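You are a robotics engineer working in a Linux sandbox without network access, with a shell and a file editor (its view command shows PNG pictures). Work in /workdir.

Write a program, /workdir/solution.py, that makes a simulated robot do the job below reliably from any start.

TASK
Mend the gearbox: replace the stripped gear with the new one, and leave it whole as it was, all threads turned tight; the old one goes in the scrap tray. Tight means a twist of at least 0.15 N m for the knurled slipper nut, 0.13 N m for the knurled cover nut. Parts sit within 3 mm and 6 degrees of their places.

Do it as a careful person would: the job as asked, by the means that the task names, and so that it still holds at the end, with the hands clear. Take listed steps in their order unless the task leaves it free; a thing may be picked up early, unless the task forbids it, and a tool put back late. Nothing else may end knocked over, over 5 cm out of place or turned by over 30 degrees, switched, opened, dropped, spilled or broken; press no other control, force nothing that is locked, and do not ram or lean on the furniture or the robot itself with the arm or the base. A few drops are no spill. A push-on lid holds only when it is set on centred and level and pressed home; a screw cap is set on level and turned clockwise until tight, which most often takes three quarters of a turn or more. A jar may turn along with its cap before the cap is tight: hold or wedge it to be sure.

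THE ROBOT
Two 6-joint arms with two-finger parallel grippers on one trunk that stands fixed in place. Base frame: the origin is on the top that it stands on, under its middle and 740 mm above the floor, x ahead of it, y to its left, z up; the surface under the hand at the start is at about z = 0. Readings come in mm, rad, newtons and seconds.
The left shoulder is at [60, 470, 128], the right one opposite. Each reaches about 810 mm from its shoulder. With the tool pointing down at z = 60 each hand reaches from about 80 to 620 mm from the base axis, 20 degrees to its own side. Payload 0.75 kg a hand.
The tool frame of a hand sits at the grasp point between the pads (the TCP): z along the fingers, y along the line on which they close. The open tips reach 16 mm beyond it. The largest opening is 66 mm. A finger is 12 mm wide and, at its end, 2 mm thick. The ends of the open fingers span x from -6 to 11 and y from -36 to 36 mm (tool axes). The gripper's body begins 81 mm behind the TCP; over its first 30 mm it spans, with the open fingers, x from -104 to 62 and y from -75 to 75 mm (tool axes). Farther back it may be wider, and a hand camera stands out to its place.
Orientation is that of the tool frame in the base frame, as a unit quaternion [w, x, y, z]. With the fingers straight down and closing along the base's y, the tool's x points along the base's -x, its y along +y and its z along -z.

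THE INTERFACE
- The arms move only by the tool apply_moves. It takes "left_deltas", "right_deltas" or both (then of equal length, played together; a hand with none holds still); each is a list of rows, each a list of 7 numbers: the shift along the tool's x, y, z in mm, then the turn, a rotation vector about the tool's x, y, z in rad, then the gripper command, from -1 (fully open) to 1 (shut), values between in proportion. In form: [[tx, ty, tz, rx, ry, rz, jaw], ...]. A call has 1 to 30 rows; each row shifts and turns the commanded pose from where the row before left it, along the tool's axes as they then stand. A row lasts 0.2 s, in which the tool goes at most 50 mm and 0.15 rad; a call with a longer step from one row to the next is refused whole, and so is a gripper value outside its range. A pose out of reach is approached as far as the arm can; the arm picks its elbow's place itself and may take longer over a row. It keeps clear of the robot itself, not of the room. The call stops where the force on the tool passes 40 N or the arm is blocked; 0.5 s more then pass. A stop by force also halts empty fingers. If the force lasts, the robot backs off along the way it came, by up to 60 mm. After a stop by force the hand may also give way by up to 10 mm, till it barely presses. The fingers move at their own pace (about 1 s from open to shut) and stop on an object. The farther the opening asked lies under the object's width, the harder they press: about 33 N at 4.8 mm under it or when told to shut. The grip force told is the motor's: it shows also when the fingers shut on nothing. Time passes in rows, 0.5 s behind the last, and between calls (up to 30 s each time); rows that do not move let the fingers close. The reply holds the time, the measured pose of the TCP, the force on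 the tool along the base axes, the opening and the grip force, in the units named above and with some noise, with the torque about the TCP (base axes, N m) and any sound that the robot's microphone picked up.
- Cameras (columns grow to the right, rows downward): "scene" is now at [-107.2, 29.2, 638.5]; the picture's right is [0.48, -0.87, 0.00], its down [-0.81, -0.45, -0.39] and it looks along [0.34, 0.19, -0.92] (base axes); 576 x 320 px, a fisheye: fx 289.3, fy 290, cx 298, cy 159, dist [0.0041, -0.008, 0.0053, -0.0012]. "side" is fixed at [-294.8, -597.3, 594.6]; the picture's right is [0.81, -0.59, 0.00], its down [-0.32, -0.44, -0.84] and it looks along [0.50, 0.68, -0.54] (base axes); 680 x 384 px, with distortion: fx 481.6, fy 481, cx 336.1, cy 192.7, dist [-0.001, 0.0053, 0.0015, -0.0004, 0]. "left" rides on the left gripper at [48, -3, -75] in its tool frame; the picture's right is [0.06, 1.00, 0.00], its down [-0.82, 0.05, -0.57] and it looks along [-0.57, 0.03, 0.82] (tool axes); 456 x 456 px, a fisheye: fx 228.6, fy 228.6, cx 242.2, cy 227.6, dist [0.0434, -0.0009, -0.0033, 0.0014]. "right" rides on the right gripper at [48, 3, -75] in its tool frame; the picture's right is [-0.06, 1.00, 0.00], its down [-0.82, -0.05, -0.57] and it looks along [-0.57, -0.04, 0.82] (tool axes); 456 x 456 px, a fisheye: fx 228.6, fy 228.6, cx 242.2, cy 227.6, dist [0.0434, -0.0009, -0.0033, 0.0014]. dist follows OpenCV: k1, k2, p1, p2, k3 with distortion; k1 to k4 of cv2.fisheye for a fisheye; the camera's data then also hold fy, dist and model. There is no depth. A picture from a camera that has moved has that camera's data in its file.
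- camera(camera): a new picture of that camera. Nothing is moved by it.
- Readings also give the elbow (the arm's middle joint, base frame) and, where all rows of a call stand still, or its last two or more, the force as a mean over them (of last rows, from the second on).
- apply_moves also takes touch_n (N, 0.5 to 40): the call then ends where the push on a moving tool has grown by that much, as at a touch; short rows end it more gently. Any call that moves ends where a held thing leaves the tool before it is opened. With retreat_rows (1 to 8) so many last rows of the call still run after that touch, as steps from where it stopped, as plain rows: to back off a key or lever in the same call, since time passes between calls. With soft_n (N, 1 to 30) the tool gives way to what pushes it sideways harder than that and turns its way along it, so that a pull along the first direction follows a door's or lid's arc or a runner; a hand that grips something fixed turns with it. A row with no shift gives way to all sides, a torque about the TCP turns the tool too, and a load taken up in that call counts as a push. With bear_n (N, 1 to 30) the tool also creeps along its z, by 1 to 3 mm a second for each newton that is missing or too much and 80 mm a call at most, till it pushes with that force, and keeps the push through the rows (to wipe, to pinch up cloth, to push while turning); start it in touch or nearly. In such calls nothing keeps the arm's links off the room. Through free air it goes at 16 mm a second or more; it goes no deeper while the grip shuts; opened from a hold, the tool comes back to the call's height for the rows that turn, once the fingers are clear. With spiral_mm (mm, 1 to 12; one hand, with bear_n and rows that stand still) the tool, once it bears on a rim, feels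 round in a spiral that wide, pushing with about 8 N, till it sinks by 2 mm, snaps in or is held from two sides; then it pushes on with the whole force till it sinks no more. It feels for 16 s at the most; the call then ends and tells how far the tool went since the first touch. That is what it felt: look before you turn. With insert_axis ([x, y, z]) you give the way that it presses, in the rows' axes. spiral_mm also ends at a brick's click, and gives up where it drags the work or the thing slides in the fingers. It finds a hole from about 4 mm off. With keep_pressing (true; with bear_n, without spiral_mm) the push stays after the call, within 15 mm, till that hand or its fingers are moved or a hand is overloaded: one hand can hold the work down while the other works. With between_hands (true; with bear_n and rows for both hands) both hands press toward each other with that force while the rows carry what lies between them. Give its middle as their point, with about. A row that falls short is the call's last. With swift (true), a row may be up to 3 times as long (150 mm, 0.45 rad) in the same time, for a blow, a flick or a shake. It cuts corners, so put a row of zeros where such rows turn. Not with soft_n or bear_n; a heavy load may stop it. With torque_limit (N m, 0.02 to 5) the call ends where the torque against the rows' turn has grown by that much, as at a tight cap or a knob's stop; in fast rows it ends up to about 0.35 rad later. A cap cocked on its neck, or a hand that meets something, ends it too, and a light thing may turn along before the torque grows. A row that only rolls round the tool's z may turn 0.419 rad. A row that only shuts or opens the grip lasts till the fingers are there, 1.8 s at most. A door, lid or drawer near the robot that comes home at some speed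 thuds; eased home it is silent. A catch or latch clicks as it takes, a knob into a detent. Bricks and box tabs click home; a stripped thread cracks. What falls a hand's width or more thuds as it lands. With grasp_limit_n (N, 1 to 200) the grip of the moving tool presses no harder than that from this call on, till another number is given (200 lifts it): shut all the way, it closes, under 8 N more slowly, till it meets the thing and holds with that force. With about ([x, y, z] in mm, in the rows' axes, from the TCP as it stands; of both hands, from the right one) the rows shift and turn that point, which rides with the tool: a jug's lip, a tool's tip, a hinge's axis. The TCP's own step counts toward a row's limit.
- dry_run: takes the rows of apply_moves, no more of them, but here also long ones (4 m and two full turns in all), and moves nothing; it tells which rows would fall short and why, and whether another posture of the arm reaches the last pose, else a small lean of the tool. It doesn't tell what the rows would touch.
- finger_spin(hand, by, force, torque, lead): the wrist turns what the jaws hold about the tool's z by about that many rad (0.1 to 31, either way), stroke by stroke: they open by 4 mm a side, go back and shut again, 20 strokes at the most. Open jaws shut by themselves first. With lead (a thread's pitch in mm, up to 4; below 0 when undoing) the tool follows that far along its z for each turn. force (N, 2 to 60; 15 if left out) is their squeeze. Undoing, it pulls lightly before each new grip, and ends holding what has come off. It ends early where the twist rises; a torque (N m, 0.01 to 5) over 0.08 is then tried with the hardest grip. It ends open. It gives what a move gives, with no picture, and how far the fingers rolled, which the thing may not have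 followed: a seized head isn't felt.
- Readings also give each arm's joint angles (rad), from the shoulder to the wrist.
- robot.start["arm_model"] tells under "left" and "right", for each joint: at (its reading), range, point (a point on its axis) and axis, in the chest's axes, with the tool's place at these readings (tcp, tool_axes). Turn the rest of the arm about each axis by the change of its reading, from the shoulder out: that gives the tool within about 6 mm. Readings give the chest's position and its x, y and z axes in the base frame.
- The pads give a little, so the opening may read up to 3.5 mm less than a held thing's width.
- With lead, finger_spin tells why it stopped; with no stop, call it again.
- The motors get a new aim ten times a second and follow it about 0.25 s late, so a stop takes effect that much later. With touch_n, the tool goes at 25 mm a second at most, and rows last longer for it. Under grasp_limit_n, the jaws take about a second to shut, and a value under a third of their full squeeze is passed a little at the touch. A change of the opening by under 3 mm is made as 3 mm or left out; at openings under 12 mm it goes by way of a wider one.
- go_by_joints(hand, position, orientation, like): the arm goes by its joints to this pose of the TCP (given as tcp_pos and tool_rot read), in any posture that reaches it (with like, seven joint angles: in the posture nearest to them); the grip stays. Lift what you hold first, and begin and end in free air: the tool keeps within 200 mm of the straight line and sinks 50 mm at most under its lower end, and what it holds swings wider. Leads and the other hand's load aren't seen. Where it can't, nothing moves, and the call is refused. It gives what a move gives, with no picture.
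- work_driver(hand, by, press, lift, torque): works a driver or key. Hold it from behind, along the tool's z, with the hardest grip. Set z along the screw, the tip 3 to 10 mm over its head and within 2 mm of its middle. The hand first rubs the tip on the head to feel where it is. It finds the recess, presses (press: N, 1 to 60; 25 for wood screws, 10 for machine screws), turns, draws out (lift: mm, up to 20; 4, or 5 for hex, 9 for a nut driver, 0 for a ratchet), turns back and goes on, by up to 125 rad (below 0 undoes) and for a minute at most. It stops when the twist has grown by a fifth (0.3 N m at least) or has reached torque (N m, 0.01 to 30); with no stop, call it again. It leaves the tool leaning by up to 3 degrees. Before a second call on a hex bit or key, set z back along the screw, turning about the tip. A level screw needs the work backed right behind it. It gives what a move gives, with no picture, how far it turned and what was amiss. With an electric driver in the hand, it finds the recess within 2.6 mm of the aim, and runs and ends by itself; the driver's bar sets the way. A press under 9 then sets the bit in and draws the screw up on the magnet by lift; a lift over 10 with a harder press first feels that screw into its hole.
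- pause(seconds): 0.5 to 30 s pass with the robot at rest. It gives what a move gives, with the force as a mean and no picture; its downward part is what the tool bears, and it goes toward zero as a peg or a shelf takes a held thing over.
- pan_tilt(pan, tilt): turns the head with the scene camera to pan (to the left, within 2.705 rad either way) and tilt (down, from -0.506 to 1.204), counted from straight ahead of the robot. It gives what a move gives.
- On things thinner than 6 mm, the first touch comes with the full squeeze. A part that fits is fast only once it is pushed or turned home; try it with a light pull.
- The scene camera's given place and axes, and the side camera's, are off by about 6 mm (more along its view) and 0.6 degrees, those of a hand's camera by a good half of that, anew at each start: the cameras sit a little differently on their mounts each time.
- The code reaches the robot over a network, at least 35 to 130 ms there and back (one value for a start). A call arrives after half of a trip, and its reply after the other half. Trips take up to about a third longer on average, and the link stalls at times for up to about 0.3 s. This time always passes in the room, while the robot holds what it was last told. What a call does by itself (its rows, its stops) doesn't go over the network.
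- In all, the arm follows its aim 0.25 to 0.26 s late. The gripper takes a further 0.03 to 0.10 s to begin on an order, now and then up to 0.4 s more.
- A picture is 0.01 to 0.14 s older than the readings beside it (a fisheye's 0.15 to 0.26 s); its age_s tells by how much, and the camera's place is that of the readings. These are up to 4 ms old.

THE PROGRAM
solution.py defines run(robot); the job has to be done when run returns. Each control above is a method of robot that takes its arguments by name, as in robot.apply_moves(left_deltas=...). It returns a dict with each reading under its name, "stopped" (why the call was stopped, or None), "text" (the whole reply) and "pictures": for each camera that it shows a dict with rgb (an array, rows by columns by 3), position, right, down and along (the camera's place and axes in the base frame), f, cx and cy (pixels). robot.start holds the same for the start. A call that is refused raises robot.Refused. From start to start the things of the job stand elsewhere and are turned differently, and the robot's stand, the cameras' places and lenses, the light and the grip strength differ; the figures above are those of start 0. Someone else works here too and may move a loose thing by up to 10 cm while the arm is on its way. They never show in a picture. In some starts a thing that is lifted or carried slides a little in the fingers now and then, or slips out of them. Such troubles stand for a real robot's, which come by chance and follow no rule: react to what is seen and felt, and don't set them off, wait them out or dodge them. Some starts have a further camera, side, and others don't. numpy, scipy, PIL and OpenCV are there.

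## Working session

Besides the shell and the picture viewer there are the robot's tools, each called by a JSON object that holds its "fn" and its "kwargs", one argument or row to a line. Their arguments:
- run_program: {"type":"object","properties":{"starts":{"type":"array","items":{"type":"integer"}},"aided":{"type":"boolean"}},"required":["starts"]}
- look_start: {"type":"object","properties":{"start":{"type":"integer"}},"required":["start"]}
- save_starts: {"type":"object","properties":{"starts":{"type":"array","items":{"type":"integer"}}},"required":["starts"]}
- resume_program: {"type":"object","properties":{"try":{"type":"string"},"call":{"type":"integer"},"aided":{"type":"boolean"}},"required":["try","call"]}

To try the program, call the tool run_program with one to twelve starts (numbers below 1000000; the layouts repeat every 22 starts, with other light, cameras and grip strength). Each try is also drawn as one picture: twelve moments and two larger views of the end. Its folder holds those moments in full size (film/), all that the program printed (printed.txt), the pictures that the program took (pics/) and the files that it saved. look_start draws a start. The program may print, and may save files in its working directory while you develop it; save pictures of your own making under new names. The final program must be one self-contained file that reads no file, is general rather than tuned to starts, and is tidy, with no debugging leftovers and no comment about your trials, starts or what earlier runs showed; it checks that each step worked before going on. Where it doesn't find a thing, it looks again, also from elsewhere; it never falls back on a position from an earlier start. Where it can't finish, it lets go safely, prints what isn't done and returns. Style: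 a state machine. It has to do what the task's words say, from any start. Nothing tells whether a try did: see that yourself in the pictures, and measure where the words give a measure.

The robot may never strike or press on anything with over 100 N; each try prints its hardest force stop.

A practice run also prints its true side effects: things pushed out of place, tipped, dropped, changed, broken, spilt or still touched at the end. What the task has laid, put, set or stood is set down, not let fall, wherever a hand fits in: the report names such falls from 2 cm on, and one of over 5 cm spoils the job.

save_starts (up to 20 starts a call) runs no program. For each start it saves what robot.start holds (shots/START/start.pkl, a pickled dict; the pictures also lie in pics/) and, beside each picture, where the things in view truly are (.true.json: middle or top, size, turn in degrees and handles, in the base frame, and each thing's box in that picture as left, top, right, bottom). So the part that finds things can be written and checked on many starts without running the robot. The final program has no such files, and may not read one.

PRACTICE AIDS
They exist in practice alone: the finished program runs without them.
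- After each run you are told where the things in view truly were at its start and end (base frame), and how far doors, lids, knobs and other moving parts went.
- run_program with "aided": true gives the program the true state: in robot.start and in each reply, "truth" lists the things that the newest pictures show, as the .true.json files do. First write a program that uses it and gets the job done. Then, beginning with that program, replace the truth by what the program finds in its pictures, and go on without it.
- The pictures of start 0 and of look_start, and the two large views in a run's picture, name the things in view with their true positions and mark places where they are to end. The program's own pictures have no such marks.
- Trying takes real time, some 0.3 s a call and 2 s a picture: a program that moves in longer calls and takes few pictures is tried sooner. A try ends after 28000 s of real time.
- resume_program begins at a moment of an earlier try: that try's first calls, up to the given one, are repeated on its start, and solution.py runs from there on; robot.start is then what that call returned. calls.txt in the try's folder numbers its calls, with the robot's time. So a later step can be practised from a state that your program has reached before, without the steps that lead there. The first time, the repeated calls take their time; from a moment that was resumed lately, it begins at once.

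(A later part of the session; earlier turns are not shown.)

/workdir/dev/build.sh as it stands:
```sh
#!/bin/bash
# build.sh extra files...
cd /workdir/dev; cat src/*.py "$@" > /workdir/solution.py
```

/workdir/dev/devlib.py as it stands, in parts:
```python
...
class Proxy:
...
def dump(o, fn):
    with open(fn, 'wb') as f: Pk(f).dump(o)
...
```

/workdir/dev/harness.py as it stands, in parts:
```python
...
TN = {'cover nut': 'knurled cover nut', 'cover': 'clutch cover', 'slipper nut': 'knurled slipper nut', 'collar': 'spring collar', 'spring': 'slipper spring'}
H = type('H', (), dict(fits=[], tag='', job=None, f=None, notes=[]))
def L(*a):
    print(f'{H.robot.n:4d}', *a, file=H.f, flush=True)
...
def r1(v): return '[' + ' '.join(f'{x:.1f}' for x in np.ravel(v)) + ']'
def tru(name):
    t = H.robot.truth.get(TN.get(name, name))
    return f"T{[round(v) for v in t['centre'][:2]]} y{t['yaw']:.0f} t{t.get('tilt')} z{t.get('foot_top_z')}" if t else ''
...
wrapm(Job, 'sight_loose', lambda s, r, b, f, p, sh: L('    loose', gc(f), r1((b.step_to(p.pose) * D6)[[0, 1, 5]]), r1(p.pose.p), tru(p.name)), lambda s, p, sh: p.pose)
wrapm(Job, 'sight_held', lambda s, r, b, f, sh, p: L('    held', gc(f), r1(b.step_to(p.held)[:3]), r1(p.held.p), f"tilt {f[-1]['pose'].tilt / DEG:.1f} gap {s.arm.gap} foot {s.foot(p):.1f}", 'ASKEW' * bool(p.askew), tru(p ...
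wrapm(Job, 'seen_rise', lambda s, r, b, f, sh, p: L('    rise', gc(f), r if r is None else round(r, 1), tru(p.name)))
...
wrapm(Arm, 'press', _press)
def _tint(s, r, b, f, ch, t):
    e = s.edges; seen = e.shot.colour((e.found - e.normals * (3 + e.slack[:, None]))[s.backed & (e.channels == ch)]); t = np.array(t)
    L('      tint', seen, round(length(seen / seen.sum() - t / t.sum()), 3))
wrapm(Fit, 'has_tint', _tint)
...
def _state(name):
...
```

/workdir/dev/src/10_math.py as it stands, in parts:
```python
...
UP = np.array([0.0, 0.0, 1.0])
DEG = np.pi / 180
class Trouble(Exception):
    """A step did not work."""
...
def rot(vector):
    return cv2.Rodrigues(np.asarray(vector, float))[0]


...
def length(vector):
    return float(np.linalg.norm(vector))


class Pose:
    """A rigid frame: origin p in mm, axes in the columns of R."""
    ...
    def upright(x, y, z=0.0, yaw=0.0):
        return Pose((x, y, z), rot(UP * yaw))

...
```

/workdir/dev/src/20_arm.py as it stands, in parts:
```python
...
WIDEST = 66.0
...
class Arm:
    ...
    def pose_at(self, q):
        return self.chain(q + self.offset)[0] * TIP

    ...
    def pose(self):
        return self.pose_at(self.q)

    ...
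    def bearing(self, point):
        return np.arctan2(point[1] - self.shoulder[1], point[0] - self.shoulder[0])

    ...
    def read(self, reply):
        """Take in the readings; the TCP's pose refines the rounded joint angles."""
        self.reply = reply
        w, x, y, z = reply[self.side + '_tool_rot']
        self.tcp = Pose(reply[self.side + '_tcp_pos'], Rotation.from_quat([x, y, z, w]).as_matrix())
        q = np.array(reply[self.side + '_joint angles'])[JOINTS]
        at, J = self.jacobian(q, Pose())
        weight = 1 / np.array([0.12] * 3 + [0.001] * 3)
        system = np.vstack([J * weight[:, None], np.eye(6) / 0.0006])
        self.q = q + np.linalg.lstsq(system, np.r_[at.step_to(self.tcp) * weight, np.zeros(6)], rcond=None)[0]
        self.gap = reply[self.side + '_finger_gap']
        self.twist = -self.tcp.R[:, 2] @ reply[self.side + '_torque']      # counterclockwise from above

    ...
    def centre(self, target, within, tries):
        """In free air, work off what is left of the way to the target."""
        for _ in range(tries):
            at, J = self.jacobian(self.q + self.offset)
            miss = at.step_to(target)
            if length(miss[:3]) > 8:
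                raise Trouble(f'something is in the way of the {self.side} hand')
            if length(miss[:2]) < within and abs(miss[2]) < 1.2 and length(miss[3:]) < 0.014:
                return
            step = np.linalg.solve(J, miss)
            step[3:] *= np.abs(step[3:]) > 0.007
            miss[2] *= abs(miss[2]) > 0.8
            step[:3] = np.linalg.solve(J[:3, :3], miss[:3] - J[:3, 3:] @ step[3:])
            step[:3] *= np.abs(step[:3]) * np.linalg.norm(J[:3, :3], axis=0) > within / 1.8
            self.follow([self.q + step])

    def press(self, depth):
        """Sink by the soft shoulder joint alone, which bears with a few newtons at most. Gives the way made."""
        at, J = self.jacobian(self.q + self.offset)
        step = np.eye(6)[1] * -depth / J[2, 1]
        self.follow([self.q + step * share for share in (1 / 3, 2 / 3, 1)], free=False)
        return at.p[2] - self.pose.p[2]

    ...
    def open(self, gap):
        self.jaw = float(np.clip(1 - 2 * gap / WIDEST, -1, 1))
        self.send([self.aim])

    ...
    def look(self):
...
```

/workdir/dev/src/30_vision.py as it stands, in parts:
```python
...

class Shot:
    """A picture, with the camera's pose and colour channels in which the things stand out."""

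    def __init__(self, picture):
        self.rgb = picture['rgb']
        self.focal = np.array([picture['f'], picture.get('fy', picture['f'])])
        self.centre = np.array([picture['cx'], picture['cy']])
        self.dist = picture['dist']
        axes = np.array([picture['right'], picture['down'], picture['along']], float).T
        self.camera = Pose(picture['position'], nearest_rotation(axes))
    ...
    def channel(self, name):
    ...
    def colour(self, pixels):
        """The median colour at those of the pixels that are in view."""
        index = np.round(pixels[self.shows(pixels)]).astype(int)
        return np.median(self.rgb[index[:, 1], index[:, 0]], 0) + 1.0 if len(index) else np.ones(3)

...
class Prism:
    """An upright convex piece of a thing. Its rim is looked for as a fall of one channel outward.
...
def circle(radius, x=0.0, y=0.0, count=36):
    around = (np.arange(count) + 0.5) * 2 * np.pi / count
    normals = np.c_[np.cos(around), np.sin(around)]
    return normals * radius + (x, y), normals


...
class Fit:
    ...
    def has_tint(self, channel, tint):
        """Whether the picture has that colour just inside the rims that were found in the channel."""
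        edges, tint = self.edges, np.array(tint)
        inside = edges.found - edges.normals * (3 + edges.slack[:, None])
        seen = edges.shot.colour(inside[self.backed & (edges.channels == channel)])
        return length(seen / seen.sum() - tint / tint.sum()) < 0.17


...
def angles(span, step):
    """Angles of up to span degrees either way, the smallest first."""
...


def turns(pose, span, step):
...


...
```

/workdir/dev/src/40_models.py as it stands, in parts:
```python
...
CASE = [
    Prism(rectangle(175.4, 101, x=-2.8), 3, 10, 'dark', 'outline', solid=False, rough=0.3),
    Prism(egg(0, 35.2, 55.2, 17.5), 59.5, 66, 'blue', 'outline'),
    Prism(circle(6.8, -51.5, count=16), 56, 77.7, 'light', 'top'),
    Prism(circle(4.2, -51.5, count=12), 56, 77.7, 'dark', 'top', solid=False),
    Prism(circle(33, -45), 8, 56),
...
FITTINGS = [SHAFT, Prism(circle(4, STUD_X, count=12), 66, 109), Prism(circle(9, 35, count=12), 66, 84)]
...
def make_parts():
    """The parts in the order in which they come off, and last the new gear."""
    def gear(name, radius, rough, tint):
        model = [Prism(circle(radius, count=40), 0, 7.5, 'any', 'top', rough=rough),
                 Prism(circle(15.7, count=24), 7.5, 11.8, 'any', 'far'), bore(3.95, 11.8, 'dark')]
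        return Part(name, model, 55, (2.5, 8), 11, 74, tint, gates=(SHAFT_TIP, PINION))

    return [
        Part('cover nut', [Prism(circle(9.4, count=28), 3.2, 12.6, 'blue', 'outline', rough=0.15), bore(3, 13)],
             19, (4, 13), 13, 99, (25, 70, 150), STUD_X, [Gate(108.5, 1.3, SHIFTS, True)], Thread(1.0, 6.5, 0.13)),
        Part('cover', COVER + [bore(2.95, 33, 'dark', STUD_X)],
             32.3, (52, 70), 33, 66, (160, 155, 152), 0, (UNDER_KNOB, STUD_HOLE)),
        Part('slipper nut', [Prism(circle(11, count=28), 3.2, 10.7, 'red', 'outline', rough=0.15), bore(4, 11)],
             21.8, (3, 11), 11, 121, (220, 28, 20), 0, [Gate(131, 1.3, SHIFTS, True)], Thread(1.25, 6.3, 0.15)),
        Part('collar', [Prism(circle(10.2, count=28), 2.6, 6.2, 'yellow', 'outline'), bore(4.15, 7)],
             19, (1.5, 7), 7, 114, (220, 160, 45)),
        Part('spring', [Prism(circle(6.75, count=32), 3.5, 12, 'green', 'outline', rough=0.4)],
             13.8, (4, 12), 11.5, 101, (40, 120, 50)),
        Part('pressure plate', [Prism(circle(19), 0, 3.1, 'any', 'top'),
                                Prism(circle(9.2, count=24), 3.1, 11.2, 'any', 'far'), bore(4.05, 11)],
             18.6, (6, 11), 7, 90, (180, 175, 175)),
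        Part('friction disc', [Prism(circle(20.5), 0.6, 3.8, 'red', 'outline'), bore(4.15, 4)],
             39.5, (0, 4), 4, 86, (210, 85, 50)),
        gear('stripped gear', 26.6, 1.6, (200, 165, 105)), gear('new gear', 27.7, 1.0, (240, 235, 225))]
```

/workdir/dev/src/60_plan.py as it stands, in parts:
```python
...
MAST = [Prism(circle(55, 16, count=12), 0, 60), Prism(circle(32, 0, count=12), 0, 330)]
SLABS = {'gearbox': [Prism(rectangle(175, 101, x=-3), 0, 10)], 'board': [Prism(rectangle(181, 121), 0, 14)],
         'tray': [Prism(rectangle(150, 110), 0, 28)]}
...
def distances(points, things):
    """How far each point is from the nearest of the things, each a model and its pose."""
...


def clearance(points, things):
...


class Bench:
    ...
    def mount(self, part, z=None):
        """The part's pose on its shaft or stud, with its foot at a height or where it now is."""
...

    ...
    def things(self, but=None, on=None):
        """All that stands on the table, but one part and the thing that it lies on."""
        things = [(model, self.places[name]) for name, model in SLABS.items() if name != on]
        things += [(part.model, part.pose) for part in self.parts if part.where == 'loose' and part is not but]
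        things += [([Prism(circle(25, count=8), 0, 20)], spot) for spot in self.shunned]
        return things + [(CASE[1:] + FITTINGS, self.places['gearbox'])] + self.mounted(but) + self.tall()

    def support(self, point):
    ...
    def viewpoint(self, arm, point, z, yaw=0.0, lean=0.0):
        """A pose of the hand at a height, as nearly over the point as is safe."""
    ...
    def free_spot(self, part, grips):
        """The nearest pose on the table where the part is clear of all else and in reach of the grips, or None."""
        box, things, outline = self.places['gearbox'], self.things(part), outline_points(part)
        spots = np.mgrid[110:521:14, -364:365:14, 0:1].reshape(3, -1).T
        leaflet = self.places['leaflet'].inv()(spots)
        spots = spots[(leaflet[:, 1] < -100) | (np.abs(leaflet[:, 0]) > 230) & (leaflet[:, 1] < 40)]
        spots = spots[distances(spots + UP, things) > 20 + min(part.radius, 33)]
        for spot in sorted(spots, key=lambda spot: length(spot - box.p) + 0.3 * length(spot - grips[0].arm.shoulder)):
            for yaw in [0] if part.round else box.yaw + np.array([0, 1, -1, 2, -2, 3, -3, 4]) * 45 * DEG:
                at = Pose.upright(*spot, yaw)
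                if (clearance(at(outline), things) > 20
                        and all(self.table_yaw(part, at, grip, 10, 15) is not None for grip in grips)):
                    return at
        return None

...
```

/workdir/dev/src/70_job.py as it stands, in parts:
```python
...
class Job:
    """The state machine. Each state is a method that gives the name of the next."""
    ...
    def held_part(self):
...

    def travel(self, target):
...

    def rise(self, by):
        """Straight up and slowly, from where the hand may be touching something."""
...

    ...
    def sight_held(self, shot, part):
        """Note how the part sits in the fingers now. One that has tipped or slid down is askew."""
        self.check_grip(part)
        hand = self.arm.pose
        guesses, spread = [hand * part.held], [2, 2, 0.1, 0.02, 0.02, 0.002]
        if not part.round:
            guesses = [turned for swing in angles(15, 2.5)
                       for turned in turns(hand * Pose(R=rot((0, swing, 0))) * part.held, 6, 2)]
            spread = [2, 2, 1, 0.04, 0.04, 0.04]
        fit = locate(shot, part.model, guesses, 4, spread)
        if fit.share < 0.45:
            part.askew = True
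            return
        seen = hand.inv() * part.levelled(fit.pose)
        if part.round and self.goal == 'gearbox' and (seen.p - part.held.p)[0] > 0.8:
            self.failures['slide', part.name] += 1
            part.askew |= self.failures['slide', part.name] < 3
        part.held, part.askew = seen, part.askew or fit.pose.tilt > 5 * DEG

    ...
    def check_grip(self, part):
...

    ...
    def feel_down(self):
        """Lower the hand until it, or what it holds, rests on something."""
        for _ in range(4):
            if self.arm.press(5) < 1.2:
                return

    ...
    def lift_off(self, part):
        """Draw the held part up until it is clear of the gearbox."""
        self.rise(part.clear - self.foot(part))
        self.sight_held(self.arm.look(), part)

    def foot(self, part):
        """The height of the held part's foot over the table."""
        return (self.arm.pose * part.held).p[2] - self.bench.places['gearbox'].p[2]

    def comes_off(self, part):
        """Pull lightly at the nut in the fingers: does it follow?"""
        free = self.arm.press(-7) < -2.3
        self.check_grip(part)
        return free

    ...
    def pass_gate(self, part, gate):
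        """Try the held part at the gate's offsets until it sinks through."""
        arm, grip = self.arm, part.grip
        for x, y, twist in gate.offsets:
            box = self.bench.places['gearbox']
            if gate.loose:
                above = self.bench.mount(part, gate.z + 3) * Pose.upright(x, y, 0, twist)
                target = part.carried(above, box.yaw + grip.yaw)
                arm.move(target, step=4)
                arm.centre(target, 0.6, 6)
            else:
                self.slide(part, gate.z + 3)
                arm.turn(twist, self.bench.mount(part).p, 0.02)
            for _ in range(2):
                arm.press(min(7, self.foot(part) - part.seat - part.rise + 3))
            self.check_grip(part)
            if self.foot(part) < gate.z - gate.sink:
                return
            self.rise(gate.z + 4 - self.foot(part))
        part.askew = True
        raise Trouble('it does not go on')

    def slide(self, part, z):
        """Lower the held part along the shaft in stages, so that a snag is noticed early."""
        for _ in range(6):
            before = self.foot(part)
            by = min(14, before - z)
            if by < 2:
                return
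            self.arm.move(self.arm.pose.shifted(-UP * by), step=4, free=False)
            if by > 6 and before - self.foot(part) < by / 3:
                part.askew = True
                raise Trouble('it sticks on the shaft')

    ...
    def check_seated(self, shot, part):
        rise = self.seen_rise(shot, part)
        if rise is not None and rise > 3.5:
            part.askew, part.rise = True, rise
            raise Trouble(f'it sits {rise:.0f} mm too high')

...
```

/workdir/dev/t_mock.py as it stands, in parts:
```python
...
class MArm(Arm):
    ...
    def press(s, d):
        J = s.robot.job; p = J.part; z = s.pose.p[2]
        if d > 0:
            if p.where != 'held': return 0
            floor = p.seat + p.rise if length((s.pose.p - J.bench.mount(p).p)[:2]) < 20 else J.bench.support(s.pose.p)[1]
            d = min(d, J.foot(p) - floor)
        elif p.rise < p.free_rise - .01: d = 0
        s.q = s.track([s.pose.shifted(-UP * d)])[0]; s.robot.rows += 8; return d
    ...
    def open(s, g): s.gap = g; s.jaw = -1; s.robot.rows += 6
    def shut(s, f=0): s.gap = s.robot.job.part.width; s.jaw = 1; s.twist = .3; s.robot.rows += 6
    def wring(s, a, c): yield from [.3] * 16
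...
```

```bash
cd /workdir/dev; python - <<'EOF'
def sub(p, *pairs):
    s=open(p).read()
    for a,b in pairs:
        assert s.count(a)==1,(p,a,s.count(a)); s=s.replace(a,b)
    open(p,'w').write(s)
sub('src/20_arm.py',
("            if length(miss[:3]) > 8:","            if length(miss[:3]) > 11:"),
("        self.gap = reply[self.side + '_finger_gap']\n","        self.gap, self.borne = reply[self.side + '_finger_gap'], reply[self.side + '_force'][2]\n"))
sub('src/30_vision.py',
('''        """Whether the picture has that colour just inside the rims that were found in the channel."""
        edges, tint = self.edges, np.array(tint)
        inside = edges.found - edges.normals * (3 + edges.slack[:, None])
        seen = edges.shot.colour(inside[self.backed & (edges.channels == channel)])
        return length(seen / seen.sum() - tint / tint.sum()) < 0.17
''','''        """Whether the picture has that colour just inside the rims that were found in the channel."""
        edges = self.edges
        inside = edges.found - edges.normals * (3 + edges.slack[:, None])
        return off_tint(edges.shot.colour(inside[self.backed & (edges.channels == channel)]), tint) < 0.09
'''),
('''class Shot:
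''','''def off_tint(rgb, tint):
    """How far colours are from a tint, which strong light makes paler."""
    seen, own = rgb / np.sum(rgb, -1, keepdims=True) - 1 / 3, np.divide(tint, sum(tint)) - 1 / 3
    share = np.clip(seen @ own / (own @ own), 0.6, 1.4)
    return np.linalg.norm(seen - np.multiply.outer(share, own), axis=-1)


class Shot:
'''))
sub('src/40_models.py',
("(25, 70, 150)","(38, 86, 177)"),("(220, 28, 20)","(238, 34, 27)"),("(220, 160, 45)","(205, 148, 44)"),("(40, 120, 50)","(45, 130, 50)"),("(210, 85, 50)","(205, 88, 54)"),("(200, 165, 105)","(200, 160, 100)"))
sub('src/60_plan.py',
("SLABS = {","ARM_FOOT = [Prism(circle(116, count=16), 0, 45)]\nNEAREST_SPOT = 215.0    # from a shoulder; any nearer, the arm is too stiff to feel the table\nSLABS = {"),
("        things += [([Prism(circle(25, count=8), 0, 20)], spot) for spot in self.shunned]\n","        things += [([Prism(circle(25, count=8), 0, 20)], spot) for spot in self.shunned]\n        things += [(ARM_FOOT, Pose.upright(*arm.shoulder[:2])) for arm in self.arms]\n"),
("        spots = spots[distances(spots + UP, things) > 20 + min(part.radius, 33)]\n","        spots = spots[distances(spots + UP, things) > 20 + min(part.radius, 33)]\n        spots = [spot for spot in spots if all(length((spot - arm.shoulder)[:2]) > NEAREST_SPOT for arm in self.arms)]\n"))
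sub('src/70_job.py',
('''            guesses = [turned for swing in angles(15, 2.5)
                       for turned in turns(hand * Pose(R=rot((0, swing, 0))) * part.held, 6, 2)]
            spread = [2, 2, 1, 0.04, 0.04, 0.04]
''','''            guesses = [turned for slid, swing in product((0, 4), angles(15, 2.5))
                       for turned in turns(hand * Pose((0, 0, slid), rot((0, swing, 0))) * part.held, 6, 2)]
            spread = [2, 2, 1.5, 0.04, 0.04, 0.04]
'''),
('''            if self.arm.press(5) < 1.2:
''','''            if self.arm.press(5) < (4 if self.arm.borne > 8 else 1.2):
'''),
('''        self.rise(part.clear - self.foot(part))
        self.sight_held(self.arm.look(), part)
''','''        self.rise(part.clear - self.foot(part))
        if self.foot(part) < part.clear - 7:
            part.where = 'mounted'
            raise Trouble('it is held fast')
        self.sight_held(self.arm.look(), part)
'''),
('''        """Pull lightly at the nut in the fingers: does it follow?"""
        free = self.arm.press(-7) < -2.3
''','''        """Pull lightly at the nut in the fingers: does it follow, and go on following?"""
        free = self.arm.press(-7) < -1.5 and self.arm.press(-7) < -2
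'''),
('''            for _ in range(2):
                arm.press(min(7, self.foot(part) - part.seat - part.rise + 3))
            self.check_grip(part)
''','''            self.push_down(part, gate.z - gate.sink)
            self.check_grip(part)
'''),
('''    def slide(self, part, z):
''','''    def push_down(self, part, z):
        """Press the held part down softly, till it stops or its foot is well under a height."""
        for presses in range(5):
            made = self.arm.press(min(7, self.foot(part) - part.seat - part.rise + 3))
            if presses and made < 1 or self.foot(part) < z - 3:
                return

    def slide(self, part, z):
'''),
('''            for _ in range(2):
                arm.press(min(7, self.foot(part) - part.seat + 3))
''','''            self.push_down(part, part.seat)
'''),
("        if rise is not None and rise > 3.5:","        if rise is not None and rise > (3.5 if part.thread else 7.5):"))
sub('harness.py',
("round(length(seen / seen.sum() - t / t.sum()), 3))","round(off_tint(seen, t), 3))"),
("tilt {f[-1]['pose'].tilt / DEG:.1f}","tilt {max(f, key=lambda f: f['good'])['pose'].tilt / DEG:.1f}"),
("    seen = e.shot" if False else "def _tint(s, r, b, f, ch, t):\n","def _tint(s, r, b, f, ch, t):\n    if H.job.ck[0] == 'find' and not r: return\n"))
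EOF
cat > inject.py <<'EOF'


# ---- development: emulated slips
import random
DROP = dict(p=1.0, left=99, states=('set_down',))
def _travel(s, target):
    part, arm = s.held_part(), s.arm
    if not hasattr(H, 'rng'): H.rng = random.Random(str(H.robot.start['left_tcp_pos']))
    if part is None or s.ck[0] not in DROP['states'] or DROP['left'] <= 0 or getattr(part, 'drops', 0) >= DROP.get('each', 1) or H.rng.random() > DROP['p']: return _travel0(s, target)
    follow = arm.follow
    def cut(path, free=True, **o):
        k = H.rng.randrange(max(1, len(path) - 1)); H.slip = (k, 1 - 2 * (arm.gap + 8) / WIDEST); at = arm.pose_at(path[min(k, len(path) - 1)]) * part.held
        del arm.follow; follow(path[:k + 2]); H.slip = None; part.drops = getattr(part, 'drops', 0) + 1; DROP['left'] -= 1
        over = [n for n, m in (('box', (CASE[1:] + FITTINGS, s.bench.places['gearbox'])), *((n, (SLABS[n], s.bench.places[n])) for n in SLABS), *((p.name, (p.model, p.pose)) for p in s.parts if p.where == 'loose')) if min(clearance(np.array([[*at.p[:2], z]]), [m]) for z in (2, 30, 62)) < part.radius + 12]
        arm.open(part.opening); L('  DROP', part.name, f'row {k}/{len(path)} at', r1(at.p), over, tru(part.name)); H.dropped = (at, over)
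        raise Trouble('the held thing left the tool')
    arm.follow = cut
    try: _travel0(s, target)
    finally: arm.__dict__.pop('follow', None)
_travel0 = Job.travel; Job.travel = _travel; H.slip = None
_ga = Proxy.__getattr__
def _getattr(s, name):
    call = _ga(s, name)
    def new(**k):
        if name == 'apply_moves' and H.slip:
            for key in k:
                if key.endswith('deltas'): k[key] = [r[:6] + [float(np.clip(H.slip[1], -1, 1))] if i >= H.slip[0] else r for i, r in enumerate(k[key])]
        return call(**k)
    return new
Proxy.__getattr__ = _getattr
EOF
cat > x3.py <<'EOF'

H.data = []
def _find(s):
    part, bench = s.part, s.bench
    if part is s.new_gear: raise SystemExit
    last = part.pose.p; arm = s.arm; shots = []
    def views(point, yaws, z):
        for yaw in yaws:
            arm.open(WIDEST); back = rot(UP * (arm.bearing(point) + yaw))[:, 0] * 45
            with suppress(Trouble):
                s.travel(bench.viewpoint(arm, point - back, z, yaw)); sh = arm.look()
                shots.append(dict(n=sh.n, side=sh.side, gap=sh.gap, mount=sh.mount, camera=sh.camera, z=z))
    views(last, (0, 1.6, -1.6), 160)
    t = H.robot.truth.get(TN.get(part.name, part.name)); c = np.array(t['centre'])
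    if length((c - bench.places['gearbox'].p)[:2]) > 130: views(c, (0, 1.4), 70)
    t = H.robot.truth.get(TN.get(part.name, part.name)); at, over = H.dropped
    H.data.append(dict(part=part.name, last=last, at=at, over=over, shots=shots, truth=t, all=dict(H.robot.truth), places=dict(bench.places), loose={p.name: p.pose for p in s.parts if p.where == 'loose'}, mounted=[p.name for p in s.parts if p.where == 'mounted'])); dump(H.data, 'drops.pkl')
    L('  LANDED', part.name, t['centre'], 'tilt', t.get('tilt'), t.get('foot_top_z'), 'dist', round(length((c - at.p)[:2])))
    if part is s.old_gear: raise SystemExit
    if length((c - bench.mount(part).p)[:2]) < 5 and t.get('tilt') < 10:
        part.where, part.askew = 'mounted', False; part.rise = part.free_rise if part.thread else 0
    else: part.where, part.askew, part.pose = 'loose', False, Pose.upright(*c[:2], 0, t['yaw'] * DEG)
    return 'decide'
Job.find = _find; _state('find')
Job.give_up = lambda s: None
EOF
sed -i 's/s.gap = s.robot.job.part.width; s.jaw = 1;/s.gap = s.robot.job.part.width; s.jaw = 1; s.borne = 0;/; s/elif p.rise < p.free_rise - .01: d = 0/elif p.rise < p.free_rise - .01: d = 0\n        s.borne = 0/' t_mock.py
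export OMP_NUM_THREADS=1; (timeout 560 python t_mock.py 0 1 2 3 4 5 6 7 8 9 10 14 > /tmp/m1.txt 2>&1 &) ; timeout 560 python t_mock.py 11 12 13 15 16 18 19 20 21 17 > /tmp/m2.txt 2>&1; sleep 20; cat /tmp/m1.txt /tmp/m2.txt | sed -E 's/ [lr]-?[0-9]+\/-?[0-9]+(\[[0-9.]+\])?//g' | cut -c1-200
```

```text
0 (194,-112)(236,266)(208,154)(236,336)(292,294)(292,350)(348,308)(100,-227) | 1496s 179pics near 10 cpu 7
1 (236,-84)(264,238)(222,308)(278,308)(250,350)(334,308)(306,364)(180,-191) | 1169s 140pics near 16 cpu 5
2 (236,-84)(362,-182)(152,126)(222,126)(180,154)(278,-14)(264,168)(221,-237) | 1596s 188pics near 20 cpu 6
3 (194,-112)(236,238)(222,168)(222,308)(264,294)(320,280)(264,350)(135,-229) | 1330s 160pics near 9 cpu 6
4 (264,-140)(306,-196)(292,-70)(292,-28)(292,-112)(306,-308)(250,-364)(193,-251) | 1280s 155pics near 16 cpu 6
5 (320,-168)(516,-238)(404,-196)(446,-182)(348,-196)(292,-364)(502,-322)(362,215) | 1253s 151pics near 18 cpu 6
6 (278,154)(362,364)(222,-28)(278,-0)(278,196)(278,56)(292,252)(199,-212) | 1610s 188pics near 17 cpu 16
7 (390,70)(348,-196)(418,-182)(460,-168)(502,-140)(488,-210)(488,-280)(354,211) | 1640s 187pics near 41 cpu 7
8 (236,-112)(278,-168)(264,-238)(306,-238)(236,-70)(250,-14)(194,140)(161,-203) | 1972s 218pics near 15 cpu 8
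9 (194,-70)(222,-196)(180,140)(222,126)(138,154)(236,0)(278,126)(109,-202) | 2302s 245pics near 16 cpu 6
10 (166,-154)(236,-154)(152,-196)(138,-252)(292,-336)(292,-0)(334,-364)(216,-298) | 1150s 140pics near 16 cpu 6
11 (320,112)(292,168)(488,84)(222,168)(320,-112)(460,-70)(362,-140)(420,199) | 1444s 163pics near 15 cpu 6
12 (250,-266)(278,-322)(348,-322)(348,-364)(236,-182)(404,-322)(180,98)(158,-236) | 1184s 140pics near 8 cpu 10
13 (362,-154)(516,-210)(334,-112)(320,-70)(390,-182)(320,-182)(306,-336)(436,178) | 1798s 214pics near 16 cpu 6
15 (208,-98)(250,224)(222,294)(278,294)(320,266)(250,336)(376,266)(181,-259) | 1356s 162pics near 17 cpu 6
16 (194,-84)(250,126)(278,14)(278,196)(278,238)(292,294)(292,364)(141,-206) | 1328s 159pics near 20 cpu 5
18 (222,-126)(250,98)(292,168)(278,224)(278,266)(292,336)(348,364)(165,-236) | 1344s 159pics near 18 cpu 9
19 (222,-98)(278,-224)(180,-126)(264,-84)(222,-140)(278,-28)(278,-140)(145,-249) | 1381s 159pics near 18 cpu 6
20 (208,-126)(236,98)(250,168)(236,224)(236,266)(236,322)(306,322)(135,-202) | 1367s 159pics near 15 cpu 6
21 (278,-126)(278,-210)(236,-266)(222,-308)(180,-98)(278,-308)(250,-364)(156,-211) | 1174s 140pics near 18 cpu 6
17 (166,-98)(278,-182)(222,126)(208,-98)(222,-252)(362,-168)(264,-280)(141,-224) | 1635s 182pics near 15 cpu 58
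```

```bash
cd /workdir/dev; ./build.sh devlib.py harness.py inject.py x3.py; python - <<'EOF'
s=open('/workdir/solution.py').read(); g={'__name__':'solution'}; exec(s,g); print('ok')
EOF
python -m pyflakes /workdir/solution.py 2>&1 | head -5
```

```text
ok
python3.13: No module named pyflakes
```

{"fn": "run_program", "kwargs": {
  "starts": [67,54,56,65,89,76,78,87,49,48,69,58],
  "aided": true
}}

```text
start 67: the program ran to its end; ended at 93 s after 45 calls; force stops 0; side effects: none; picture: runs/037_start67/film.png
truly, at the start (base frame, mm): gearbox case middle [201.0, 67.0, 65.0], turned -101.0 degrees; new gear middle [121.0, 309.0, 12.0], turned -76.0 degrees; clutch cover middle [197.0, 45.0, 102.0], turned -101.0 degrees; knurled cover nut middle [190.0, 9.0, 105.0], turned -101.0 degrees; scrap tray top [180.0, -191.0, 4.0], turned -65.0 degrees; leaflet middle [396.0, 21.0, 133.0], turned -95.0 degrees; ribbed board middle [133.0, 262.0, 7.0], turned -76.0 degrees; scrap tray middle [180.0, -191.0, 14.0], turned -65.0 degrees; sensor plug middle [285.0, 535.0, 6.0], turned 90.0 degrees
truly, at the end (base frame, mm): gearbox case middle [201.0, 67.0, 65.0], turned -101.0 degrees; new gear middle [121.0, 309.0, 12.0], turned -76.0 degrees; clutch cover middle [197.0, 45.0, 102.0], turned -101.0 degrees; knurled cover nut middle [190.0, 9.0, 105.0], turned -101.0 degrees; scrap tray top [180.0, -191.0, 4.0], turned -65.0 degrees; leaflet middle [396.0, 21.0, 133.0], turned -95.0 degrees; scrap tray middle [180.0, -191.0, 14.0], turned -65.0 degrees; sensor plug middle [285.0, 535.0, 6.0], turned 90.0 degrees; ribbed board middle [133.0, 262.0, 7.0], turned -76.0 degrees; sensor plug middle [285.0, 577.0, 6.0], turned 90.0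 degrees; sensor lead middle [388.0, 556.0, 3.0]; blue phase plug middle [282.0, 621.0, 6.0], turned 90.0 degrees; blue phase plug middle [282.0, 663.0, 6.0], turned 90.0 degrees; blue phase lead middle [388.0, 642.0, 3.0]
END 45 calls 92 s, cpu 8 []

start 54: the program ran to its end; ended at 96 s after 45 calls; force stops 0; side effects: none; picture: runs/037_start54/film.png
truly, at the start (base frame, mm): gearbox case middle [192.0, -12.0, 65.0], turned -61.0 degrees; new gear middle [171.0, 240.0, 12.0], turned -85.0 degrees; clutch cover middle [203.0, -31.0, 102.0], turned -61.0 degrees; knurled cover nut middle [221.0, -64.0, 105.0], turned -61.0 degrees; scrap tray top [216.0, -298.0, 4.0], turned -111.0 degrees; leaflet middle [431.0, -66.0, 133.0], turned -94.0 degrees; scrap tray middle [216.0, -298.0, 14.0], turned -111.0 degrees; ribbed board middle [175.0, 192.0, 7.0], turned -85.0 degrees
truly, at the end (base frame, mm): gearbox case middle [192.0, -12.0, 65.0], turned -61.0 degrees; new gear middle [171.0, 240.0, 12.0], turned -85.0 degrees; clutch cover middle [203.0, -31.0, 102.0], turned -61.0 degrees; knurled cover nut middle [221.0, -64.0, 105.0], turned -61.0 degrees; scrap tray top [216.0, -298.0, 4.0], turned -111.0 degrees; leaflet middle [431.0, -66.0, 133.0], turned -94.0 degrees; sensor plug middle [284.0, 435.0, 6.0], turned 90.0 degrees; sensor plug middle [284.0, 477.0, 6.0], turned 90.0 degrees; sensor lead middle [388.0, 456.0, 3.0]; blue phase plug middle [282.0, 521.0, 6.0], turned 90.0 degrees; ribbed board middle [175.0, 192.0, 7.0], turned -85.0 degrees; scrap tray middle [216.0, -298.0, 14.0], turned -111.0 degrees; blue phase plug middle [282.0, 563.0, 6.0], turned 90.0 degrees; blue phase lead middle [388.0, 543.0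, 3.0]; motor test rig middle [370.0, 770.0, 27.0], turned -90.0 degrees
END 45 calls 96 s, cpu 9 []

start 56: the program ran to its end; ended at 93 s after 45 calls; force stops 0; side effects: none; picture: runs/037_start56/film.png
truly, at the start (base frame, mm): gearbox case middle [194.0, -41.0, 65.0], turned -98.0 degrees; new gear middle [122.0, 297.0, 12.0], turned -90.0 degrees; clutch cover middle [190.0, -63.0, 102.0], turned -98.0 degrees; knurled cover nut middle [185.0, -100.0, 105.0], turned -98.0 degrees; scrap tray top [157.0, -236.0, 4.0], turned -83.0 degrees; sensor lead middle [338.0, 506.0, 3.0]; blue phase lead middle [338.0, 592.0, 3.0]; sensor plug middle [235.0, 485.0, 6.0], turned 90.0 degrees; sensor plug middle [235.0, 527.0, 6.0], turned 90.0 degrees; blue phase plug middle [232.0, 571.0, 6.0], turned 90.0 degrees; blue phase plug middle [232.0, 613.0, 6.0], turned 90.0 degrees; leaflet middle [380.0, -19.0, 133.0], turned -91.0 degrees; scrap tray middle [157.0, -236.0, 14.0], turned -83.0 degrees; motor test rig middle [320.0, 820.0, 27.0], turned -90.0 degrees; wiring chart middle [549.0, 820.0, 133.0], turned -90.0 degrees; ribbed board middle [122.0, 249.0, 7.0], turned -90.0 degrees
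truly, at the end (base frame, mm): gearbox case middle [194.0, -41.0, 65.0], turned -98.0 degrees; new gear middle [122.0, 297.0, 12.0], turned -90.0 degrees; clutch cover middle [190.0, -63.0, 102.0], turned -98.0 degrees; knurled cover nut middle [185.0, -100.0, 105.0], turned -98.0 degrees; scrap tray top [157.0, -236.0, 4.0], turned -83.0 degrees; leaflet middle [380.0, -19.0, 133.0], turned -91.0 degrees; scrap tray middle [157.0, -236.0, 14.0], turned -83.0 degrees; sensor plug middle [235.0, 485.0, 6.0], turned 90.0 degrees; sensor lead middle [338.0, 506.0, 3.0]; sensor plug middle [235.0, 527.0, 6.0], turned 90.0 degrees; blue phase plug middle [232.0, 571.0, 6.0], turned 90.0 degrees; blue phase lead middle [338.0, 592.0, 3.0]; ribbed board middle [122.0, 249.0, 7.0], turned -90.0 degrees; blue phase plug middle [232.0, 613.0, 6.0], turned 90.0 degrees
END 45 calls 93 s, cpu 8 []

start 65: the program ran to its end; ended at 94 s after 45 calls; force stops 0; side effects: none; picture: runs/037_start65/film.png
truly, at the start (base frame, mm): gearbox case middle [206.0, 8.0, 65.0], turned -52.0 degrees; new gear middle [174.0, 315.0, 12.0], turned -87.0 degrees; clutch cover middle [219.0, -9.0, 102.0], turned -52.0 degrees; knurled cover nut middle [242.0, -38.0, 105.0], turned -52.0 degrees; scrap tray top [156.0, -211.0, 4.0], turned -112.0 degrees; leaflet middle [431.0, 18.0, 133.0], turned -88.0 degrees; scrap tray middle [156.0, -211.0, 14.0], turned -112.0 degrees; ribbed board middle [177.0, 267.0, 7.0], turned -87.0 degrees
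truly, at the end (base frame, mm): gearbox case middle [206.0, 8.0, 65.0], turned -52.0 degrees; new gear middle [174.0, 315.0, 12.0], turned -87.0 degrees; clutch cover middle [219.0, -9.0, 102.0], turned -52.0 degrees; knurled cover nut middle [242.0, -38.0, 105.0], turned -52.0 degrees; scrap tray top [156.0, -211.0, 4.0], turned -112.0 degrees; leaflet middle [431.0, 18.0, 133.0], turned -88.0 degrees; scrap tray middle [156.0, -211.0, 14.0], turned -112.0 degrees; sensor plug middle [285.0, 535.0, 6.0], turned 90.0 degrees; ribbed board middle [177.0, 267.0, 7.0], turned -87.0 degrees; sensor plug middle [285.0, 577.0, 6.0], turned 90.0 degrees; sensor lead middle [388.0, 556.0, 3.0]; blue phase plug middle [282.0, 621.0, 6.0], turned 90.0 degrees; blue phase lead middle [388.0, 642.0, 3.0]; blue phase plug middle [282.0, 663.0, 6.0], turned 90.0 degrees
END 45 calls 94 s, cpu 8 []

start 89: the program ran to its end; ended at 95 s after 45 calls; force stops 0; side effects: none; picture: runs/037_start89/film.png
truly, at the start (base frame, mm): gearbox case middle [201.0, 67.0, 65.0], turned -101.0 degrees; new gear middle [121.0, 309.0, 12.0], turned -76.0 degrees; clutch cover middle [197.0, 45.0, 102.0], turned -101.0 degrees; knurled cover nut middle [190.0, 9.0, 105.0], turned -101.0 degrees; scrap tray top [180.0, -191.0, 4.0], turned -65.0 degrees; leaflet middle [396.0, 21.0, 133.0], turned -95.0 degrees; ribbed board middle [133.0, 262.0, 7.0], turned -76.0 degrees; scrap tray middle [180.0, -191.0, 14.0], turned -65.0 degrees; sensor plug middle [284.0, 535.0, 6.0], turned 90.0 degrees
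truly, at the end (base frame, mm): gearbox case middle [201.0, 67.0, 65.0], turned -101.0 degrees; new gear middle [121.0, 309.0, 12.0], turned -76.0 degrees; clutch cover middle [197.0, 45.0, 102.0], turned -101.0 degrees; knurled cover nut middle [190.0, 9.0, 105.0], turned -101.0 degrees; scrap tray top [180.0, -191.0, 4.0], turned -65.0 degrees; leaflet middle [396.0, 21.0, 133.0], turned -95.0 degrees; scrap tray middle [180.0, -191.0, 14.0], turned -65.0 degrees; sensor plug middle [284.0, 535.0, 6.0], turned 90.0 degrees; ribbed board middle [133.0, 262.0, 7.0], turned -76.0 degrees; sensor plug middle [284.0, 577.0, 6.0], turned 90.0 degrees; sensor lead middle [388.0, 556.0, 3.0]; blue phase plug middle [282.0, 621.0, 6.0], turned 90.0 degrees; blue phase plug middle [282.0, 663.0, 6.0], turned 90.0 degrees; blue phase lead middle [388.0, 643.0, 3.0]
END 45 calls 95 s, cpu 9 []

start 76: the program ran to its end; ended at 94 s after 45 calls; force stops 0; side effects: none; picture: runs/037_start76/film.png
truly, at the start (base frame, mm): gearbox case middle [192.0, -12.0, 65.0], turned -61.0 degrees; new gear middle [171.0, 240.0, 12.0], turned -85.0 degrees; clutch cover middle [203.0, -31.0, 102.0], turned -61.0 degrees; knurled cover nut middle [221.0, -64.0, 105.0], turned -61.0 degrees; scrap tray top [216.0, -298.0, 4.0], turned -111.0 degrees; leaflet middle [431.0, -66.0, 133.0], turned -94.0 degrees; ribbed board middle [175.0, 192.0, 7.0], turned -85.0 degrees; scrap tray middle [216.0, -298.0, 14.0], turned -111.0 degrees; sensor plug middle [285.0, 435.0, 6.0], turned 90.0 degrees
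truly, at the end (base frame, mm): gearbox case middle [192.0, -12.0, 65.0], turned -61.0 degrees; new gear middle [171.0, 240.0, 12.0], turned -85.0 degrees; clutch cover middle [203.0, -31.0, 102.0], turned -61.0 degrees; knurled cover nut middle [221.0, -64.0, 105.0], turned -61.0 degrees; scrap tray top [216.0, -298.0, 4.0], turned -111.0 degrees; leaflet middle [431.0, -66.0, 133.0], turned -94.0 degrees; sensor plug middle [285.0, 435.0, 6.0], turned 90.0 degrees; sensor plug middle [285.0, 477.0, 6.0], turned 90.0 degrees; sensor lead middle [388.0, 456.0, 3.0]; blue phase plug middle [282.0, 521.0, 6.0], turned 90.0 degrees; ribbed board middle [175.0, 192.0, 7.0], turned -85.0 degrees; scrap tray middle [216.0, -298.0, 14.0], turned -111.0 degrees; blue phase plug middle [282.0, 563.0, 6.0], turned 90.0 degrees; blue phase lead middle [388.0, 542.0, 3.0]; motor test rig middle [370.0, 770.0, 27.0], turned -90.0 degrees
END 45 calls 94 s, cpu 8 []

start 78: the program ran to its end; ended at 92 s after 45 calls; force stops 0; side effects: none; picture: runs/037_start78/film.png
truly, at the start (base frame, mm): gearbox case middle [194.0, -41.0, 65.0], turned -98.0 degrees; new gear middle [122.0, 297.0, 12.0], turned -90.0 degrees; clutch cover middle [191.0, -63.0, 102.0], turned -98.0 degrees; knurled cover nut middle [185.0, -100.0, 105.0], turned -98.0 degrees; scrap tray top [158.0, -236.0, 4.0], turned -83.0 degrees; sensor lead middle [338.0, 506.0, 3.0]; blue phase lead middle [338.0, 593.0, 3.0]; sensor plug middle [234.0, 485.0, 6.0], turned 90.0 degrees; scrap tray middle [158.0, -236.0, 14.0], turned -83.0 degrees; sensor plug middle [234.0, 527.0, 6.0], turned 90.0 degrees; blue phase plug middle [232.0, 571.0, 6.0], turned 90.0 degrees;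 leaflet middle [380.0, -19.0, 133.0], turned -91.0 degrees; blue phase plug middle [232.0, 613.0, 6.0], turned 90.0 degrees; wiring chart middle [548.0, 820.0, 133.0], turned -90.0 degrees; motor test rig middle [320.0, 820.0, 27.0], turned -90.0 degrees
truly, at the end (base frame, mm): gearbox case middle [194.0, -41.0, 65.0], turned -98.0 degrees; new gear middle [122.0, 297.0, 12.0], turned -90.0 degrees; clutch cover middle [191.0, -63.0, 102.0], turned -98.0 degrees; knurled cover nut middle [185.0, -100.0, 105.0], turned -98.0 degrees; scrap tray top [158.0, -236.0, 4.0], turned -83.0 degrees; leaflet middle [380.0, -19.0, 133.0], turned -91.0 degrees; scrap tray middle [158.0, -236.0, 14.0], turned -83.0 degrees; sensor plug middle [234.0, 485.0, 6.0], turned 90.0 degrees; sensor lead middle [338.0, 506.0, 3.0]; sensor plug middle [234.0, 527.0, 6.0], turned 90.0 degrees; blue phase plug middle [232.0, 571.0, 6.0], turned 90.0 degrees; blue phase lead middle [338.0, 593.0, 3.0]; ribbed board middle [122.0, 249.0, 7.0], turned -90.0 degrees; blue phase plug middle [232.0, 613.0, 6.0], turned 90.0 degrees
END 45 calls 92 s, cpu 8 []

start 87: the program ran to its end; ended at 96 s after 45 calls; force stops 0; side effects: none; picture: runs/037_start87/film.png
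truly, at the start (base frame, mm): gearbox case middle [206.0, 8.0, 65.0], turned -52.0 degrees; new gear middle [174.0, 315.0, 12.0], turned -87.0 degrees; clutch cover middle [219.0, -9.0, 102.0], turned -52.0 degrees; knurled cover nut middle [242.0, -38.0, 105.0], turned -52.0 degrees; scrap tray top [156.0, -211.0, 4.0], turned -112.0 degrees; leaflet middle [431.0, 18.0, 133.0], turned -88.0 degrees; scrap tray middle [156.0, -211.0, 14.0], turned -112.0 degrees; ribbed board middle [177.0, 267.0, 7.0], turned -87.0 degrees
truly, at the end (base frame, mm): gearbox case middle [206.0, 8.0, 65.0], turned -52.0 degrees; new gear middle [174.0, 315.0, 12.0], turned -87.0 degrees; clutch cover middle [219.0, -9.0, 102.0], turned -52.0 degrees; knurled cover nut middle [242.0, -38.0, 105.0], turned -52.0 degrees; scrap tray top [156.0, -211.0, 4.0], turned -112.0 degrees; leaflet middle [431.0, 18.0, 133.0], turned -88.0 degrees; scrap tray middle [156.0, -211.0, 14.0], turned -112.0 degrees; sensor plug middle [284.0, 535.0, 6.0], turned 90.0 degrees; ribbed board middle [177.0, 267.0, 7.0], turned -87.0 degrees; sensor plug middle [284.0, 577.0, 6.0], turned 90.0 degrees; sensor lead middle [388.0, 556.0, 3.0]; blue phase plug middle [282.0, 621.0, 6.0], turned 90.0 degrees; blue phase lead middle [388.0, 643.0, 3.0]; blue phase plug middle [282.0, 663.0, 6.0], turned 90.0 degrees
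END 45 calls 96 s, cpu 8 []

start 49: the program ran to its end; ended at 92 s after 45 calls; force stops 0; side effects: none; picture: runs/037_start49/film.png
truly, at the start (base frame, mm): gearbox case middle [390.0, -72.0, 65.0], turned 114.0 degrees; new gear middle [403.0, -373.0, 12.0], turned 94.0 degrees; clutch cover middle [381.0, -52.0, 102.0], turned 114.0 degrees; knurled cover nut middle [366.0, -18.0, 105.0], turned 114.0 degrees; scrap tray top [362.0, 215.0, 4.0], turned 77.0 degrees; scrap tray middle [362.0, 215.0, 14.0], turned 77.0 degrees; leaflet middle [173.0, -110.0, 133.0], turned 88.0 degrees; ribbed board middle [400.0, -325.0, 7.0], turned 94.0 degrees
truly, at the end (base frame, mm): gearbox case middle [390.0, -72.0, 65.0], turned 114.0 degrees; new gear middle [403.0, -373.0, 12.0], turned 94.0 degrees; clutch cover middle [381.0, -52.0, 102.0], turned 114.0 degrees; knurled cover nut middle [366.0, -18.0, 105.0], turned 114.0 degrees; scrap tray top [362.0, 215.0, 4.0], turned 77.0 degrees; leaflet middle [173.0, -110.0, 133.0], turned 88.0 degrees; ribbed board middle [400.0, -325.0, 7.0], turned 94.0 degrees; scrap tray middle [362.0, 215.0, 14.0], turned 77.0 degrees
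END 45 calls 92 s, cpu 9 []

start 48: the program ran to its end; ended at 93 s after 45 calls; force stops 0; side effects: none; picture: runs/037_start48/film.png
truly, at the start (base frame, mm): gearbox case middle [183.0, -38.0, 65.0], turned -114.0 degrees; new gear middle [176.0, 324.0, 12.0], turned -95.0 degrees; clutch cover middle [174.0, -58.0, 102.0], turned -114.0 degrees; knurled cover nut middle [159.0, -92.0, 105.0], turned -114.0 degrees; scrap tray top [193.0, -251.0, 4.0], turned -79.0 degrees; leaflet middle [422.0, 79.0, 133.0], turned -87.0 degrees; scrap tray middle [193.0, -251.0, 14.0], turned -79.0 degrees; ribbed board middle [172.0, 276.0, 7.0], turned -95.0 degrees
truly, at the end (base frame, mm): gearbox case middle [183.0, -38.0, 65.0], turned -114.0 degrees; new gear middle [176.0, 324.0, 12.0], turned -95.0 degrees; clutch cover middle [174.0, -58.0, 102.0], turned -114.0 degrees; knurled cover nut middle [159.0, -92.0, 105.0], turned -114.0 degrees; scrap tray top [193.0, -251.0, 4.0], turned -79.0 degrees; scrap tray middle [193.0, -251.0, 14.0], turned -79.0 degrees; leaflet middle [422.0, 79.0, 133.0], turned -87.0 degrees; sensor plug middle [284.0, 535.0, 6.0], turned 90.0 degrees; ribbed board middle [172.0, 276.0, 7.0], turned -95.0 degrees; sensor plug middle [284.0, 577.0, 6.0], turned 90.0 degrees; sensor lead middle [388.0, 556.0, 3.0]; blue phase plug middle [282.0, 621.0, 6.0], turned 90.0 degrees; blue phase plug middle [282.0, 663.0, 6.0], turned 90.0 degrees; blue phase lead middle [388.0, 643.0, 3.0]
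END 45 calls 93 s, cpu 8 []

start 69: the program ran to its end; ended at 96 s after 45 calls; force stops 0; side effects: none; picture: runs/037_start69/film.png
truly, at the start (base frame, mm): gearbox case middle [182.0, 32.0, 65.0], turned -101.0 degrees; new gear middle [115.0, 300.0, 12.0], turned -89.0 degrees; clutch cover middle [178.0, 10.0, 102.0], turned -101.0 degrees; knurled cover nut middle [171.0, -26.0, 105.0], turned -101.0 degrees; scrap tray top [135.0, -229.0, 4.0], turned -112.0 degrees; leaflet middle [361.0, -29.0, 133.0], turned -89.0 degrees; scrap tray middle [135.0, -229.0, 14.0], turned -112.0 degrees; ribbed board middle [116.0, 252.0, 7.0], turned -89.0 degrees
truly, at the end (base frame, mm): gearbox case middle [182.0, 32.0, 65.0], turned -101.0 degrees; new gear middle [115.0, 300.0, 12.0], turned -89.0 degrees; clutch cover middle [178.0, 10.0, 102.0], turned -101.0 degrees; knurled cover nut middle [171.0, -26.0, 105.0], turned -101.0 degrees; scrap tray top [135.0, -229.0, 4.0], turned -112.0 degrees; leaflet middle [361.0, -29.0, 133.0], turned -89.0 degrees; sensor plug middle [234.0, 485.0, 6.0], turned 90.0 degrees; sensor lead middle [338.0, 506.0, 3.0]; scrap tray middle [135.0, -229.0, 14.0], turned -112.0 degrees; sensor plug middle [234.0, 527.0, 6.0], turned 90.0 degrees; blue phase plug middle [232.0, 571.0, 6.0], turned 90.0 degrees; ribbed board middle [116.0, 252.0, 7.0], turned -89.0 degrees; blue phase lead middle [338.0, 593.0, 3.0]; blue phase plug middle [232.0, 613.0, 6.0], turned 90.0 degrees
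END 45 calls 96 s, cpu 8 []

start 58: the program ran to its end; ended at 95 s after 45 calls; force stops 0; side effects: none; picture: runs/037_start58/film.png
truly, at the start (base frame, mm): gearbox case middle [183.0, 59.0, 65.0], turned -56.0 degrees; new gear middle [144.0, 320.0, 12.0], turned -82.0 degrees; clutch cover middle [195.0, 40.0, 102.0], turned -56.0 degrees; knurled cover nut middle [216.0, 10.0, 105.0], turned -56.0 degrees; scrap tray top [201.0, -241.0, 4.0], turned -85.0 degrees; leaflet middle [418.0, 80.0, 133.0], turned -83.0 degrees; scrap tray middle [201.0, -241.0, 14.0], turned -85.0 degrees; ribbed board middle [151.0, 273.0, 7.0], turned -82.0 degrees
truly, at the end (base frame, mm): gearbox case middle [183.0, 59.0, 65.0], turned -56.0 degrees; new gear middle [144.0, 320.0, 12.0], turned -82.0 degrees; clutch cover middle [195.0, 40.0, 102.0], turned -56.0 degrees; knurled cover nut middle [216.0, 10.0, 105.0], turned -56.0 degrees; scrap tray top [201.0, -241.0, 4.0], turned -85.0 degrees; leaflet middle [418.0, 80.0, 133.0], turned -83.0 degrees; sensor plug middle [285.0, 535.0, 6.0], turned 90.0 degrees; scrap tray middle [201.0, -241.0, 14.0], turned -85.0 degrees; ribbed board middle [151.0, 273.0, 7.0], turned -82.0 degrees; sensor plug middle [285.0, 577.0, 6.0], turned 90.0 degrees; sensor lead middle [388.0, 556.0, 3.0]; blue phase plug middle [282.0, 621.0, 6.0], turned 90.0 degrees; blue phase plug middle [282.0, 663.0, 6.0], turned 90.0 degrees; blue phase lead middle [388.0, 642.0, 3.0]
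END 45 calls 94 s, cpu 8 []
```

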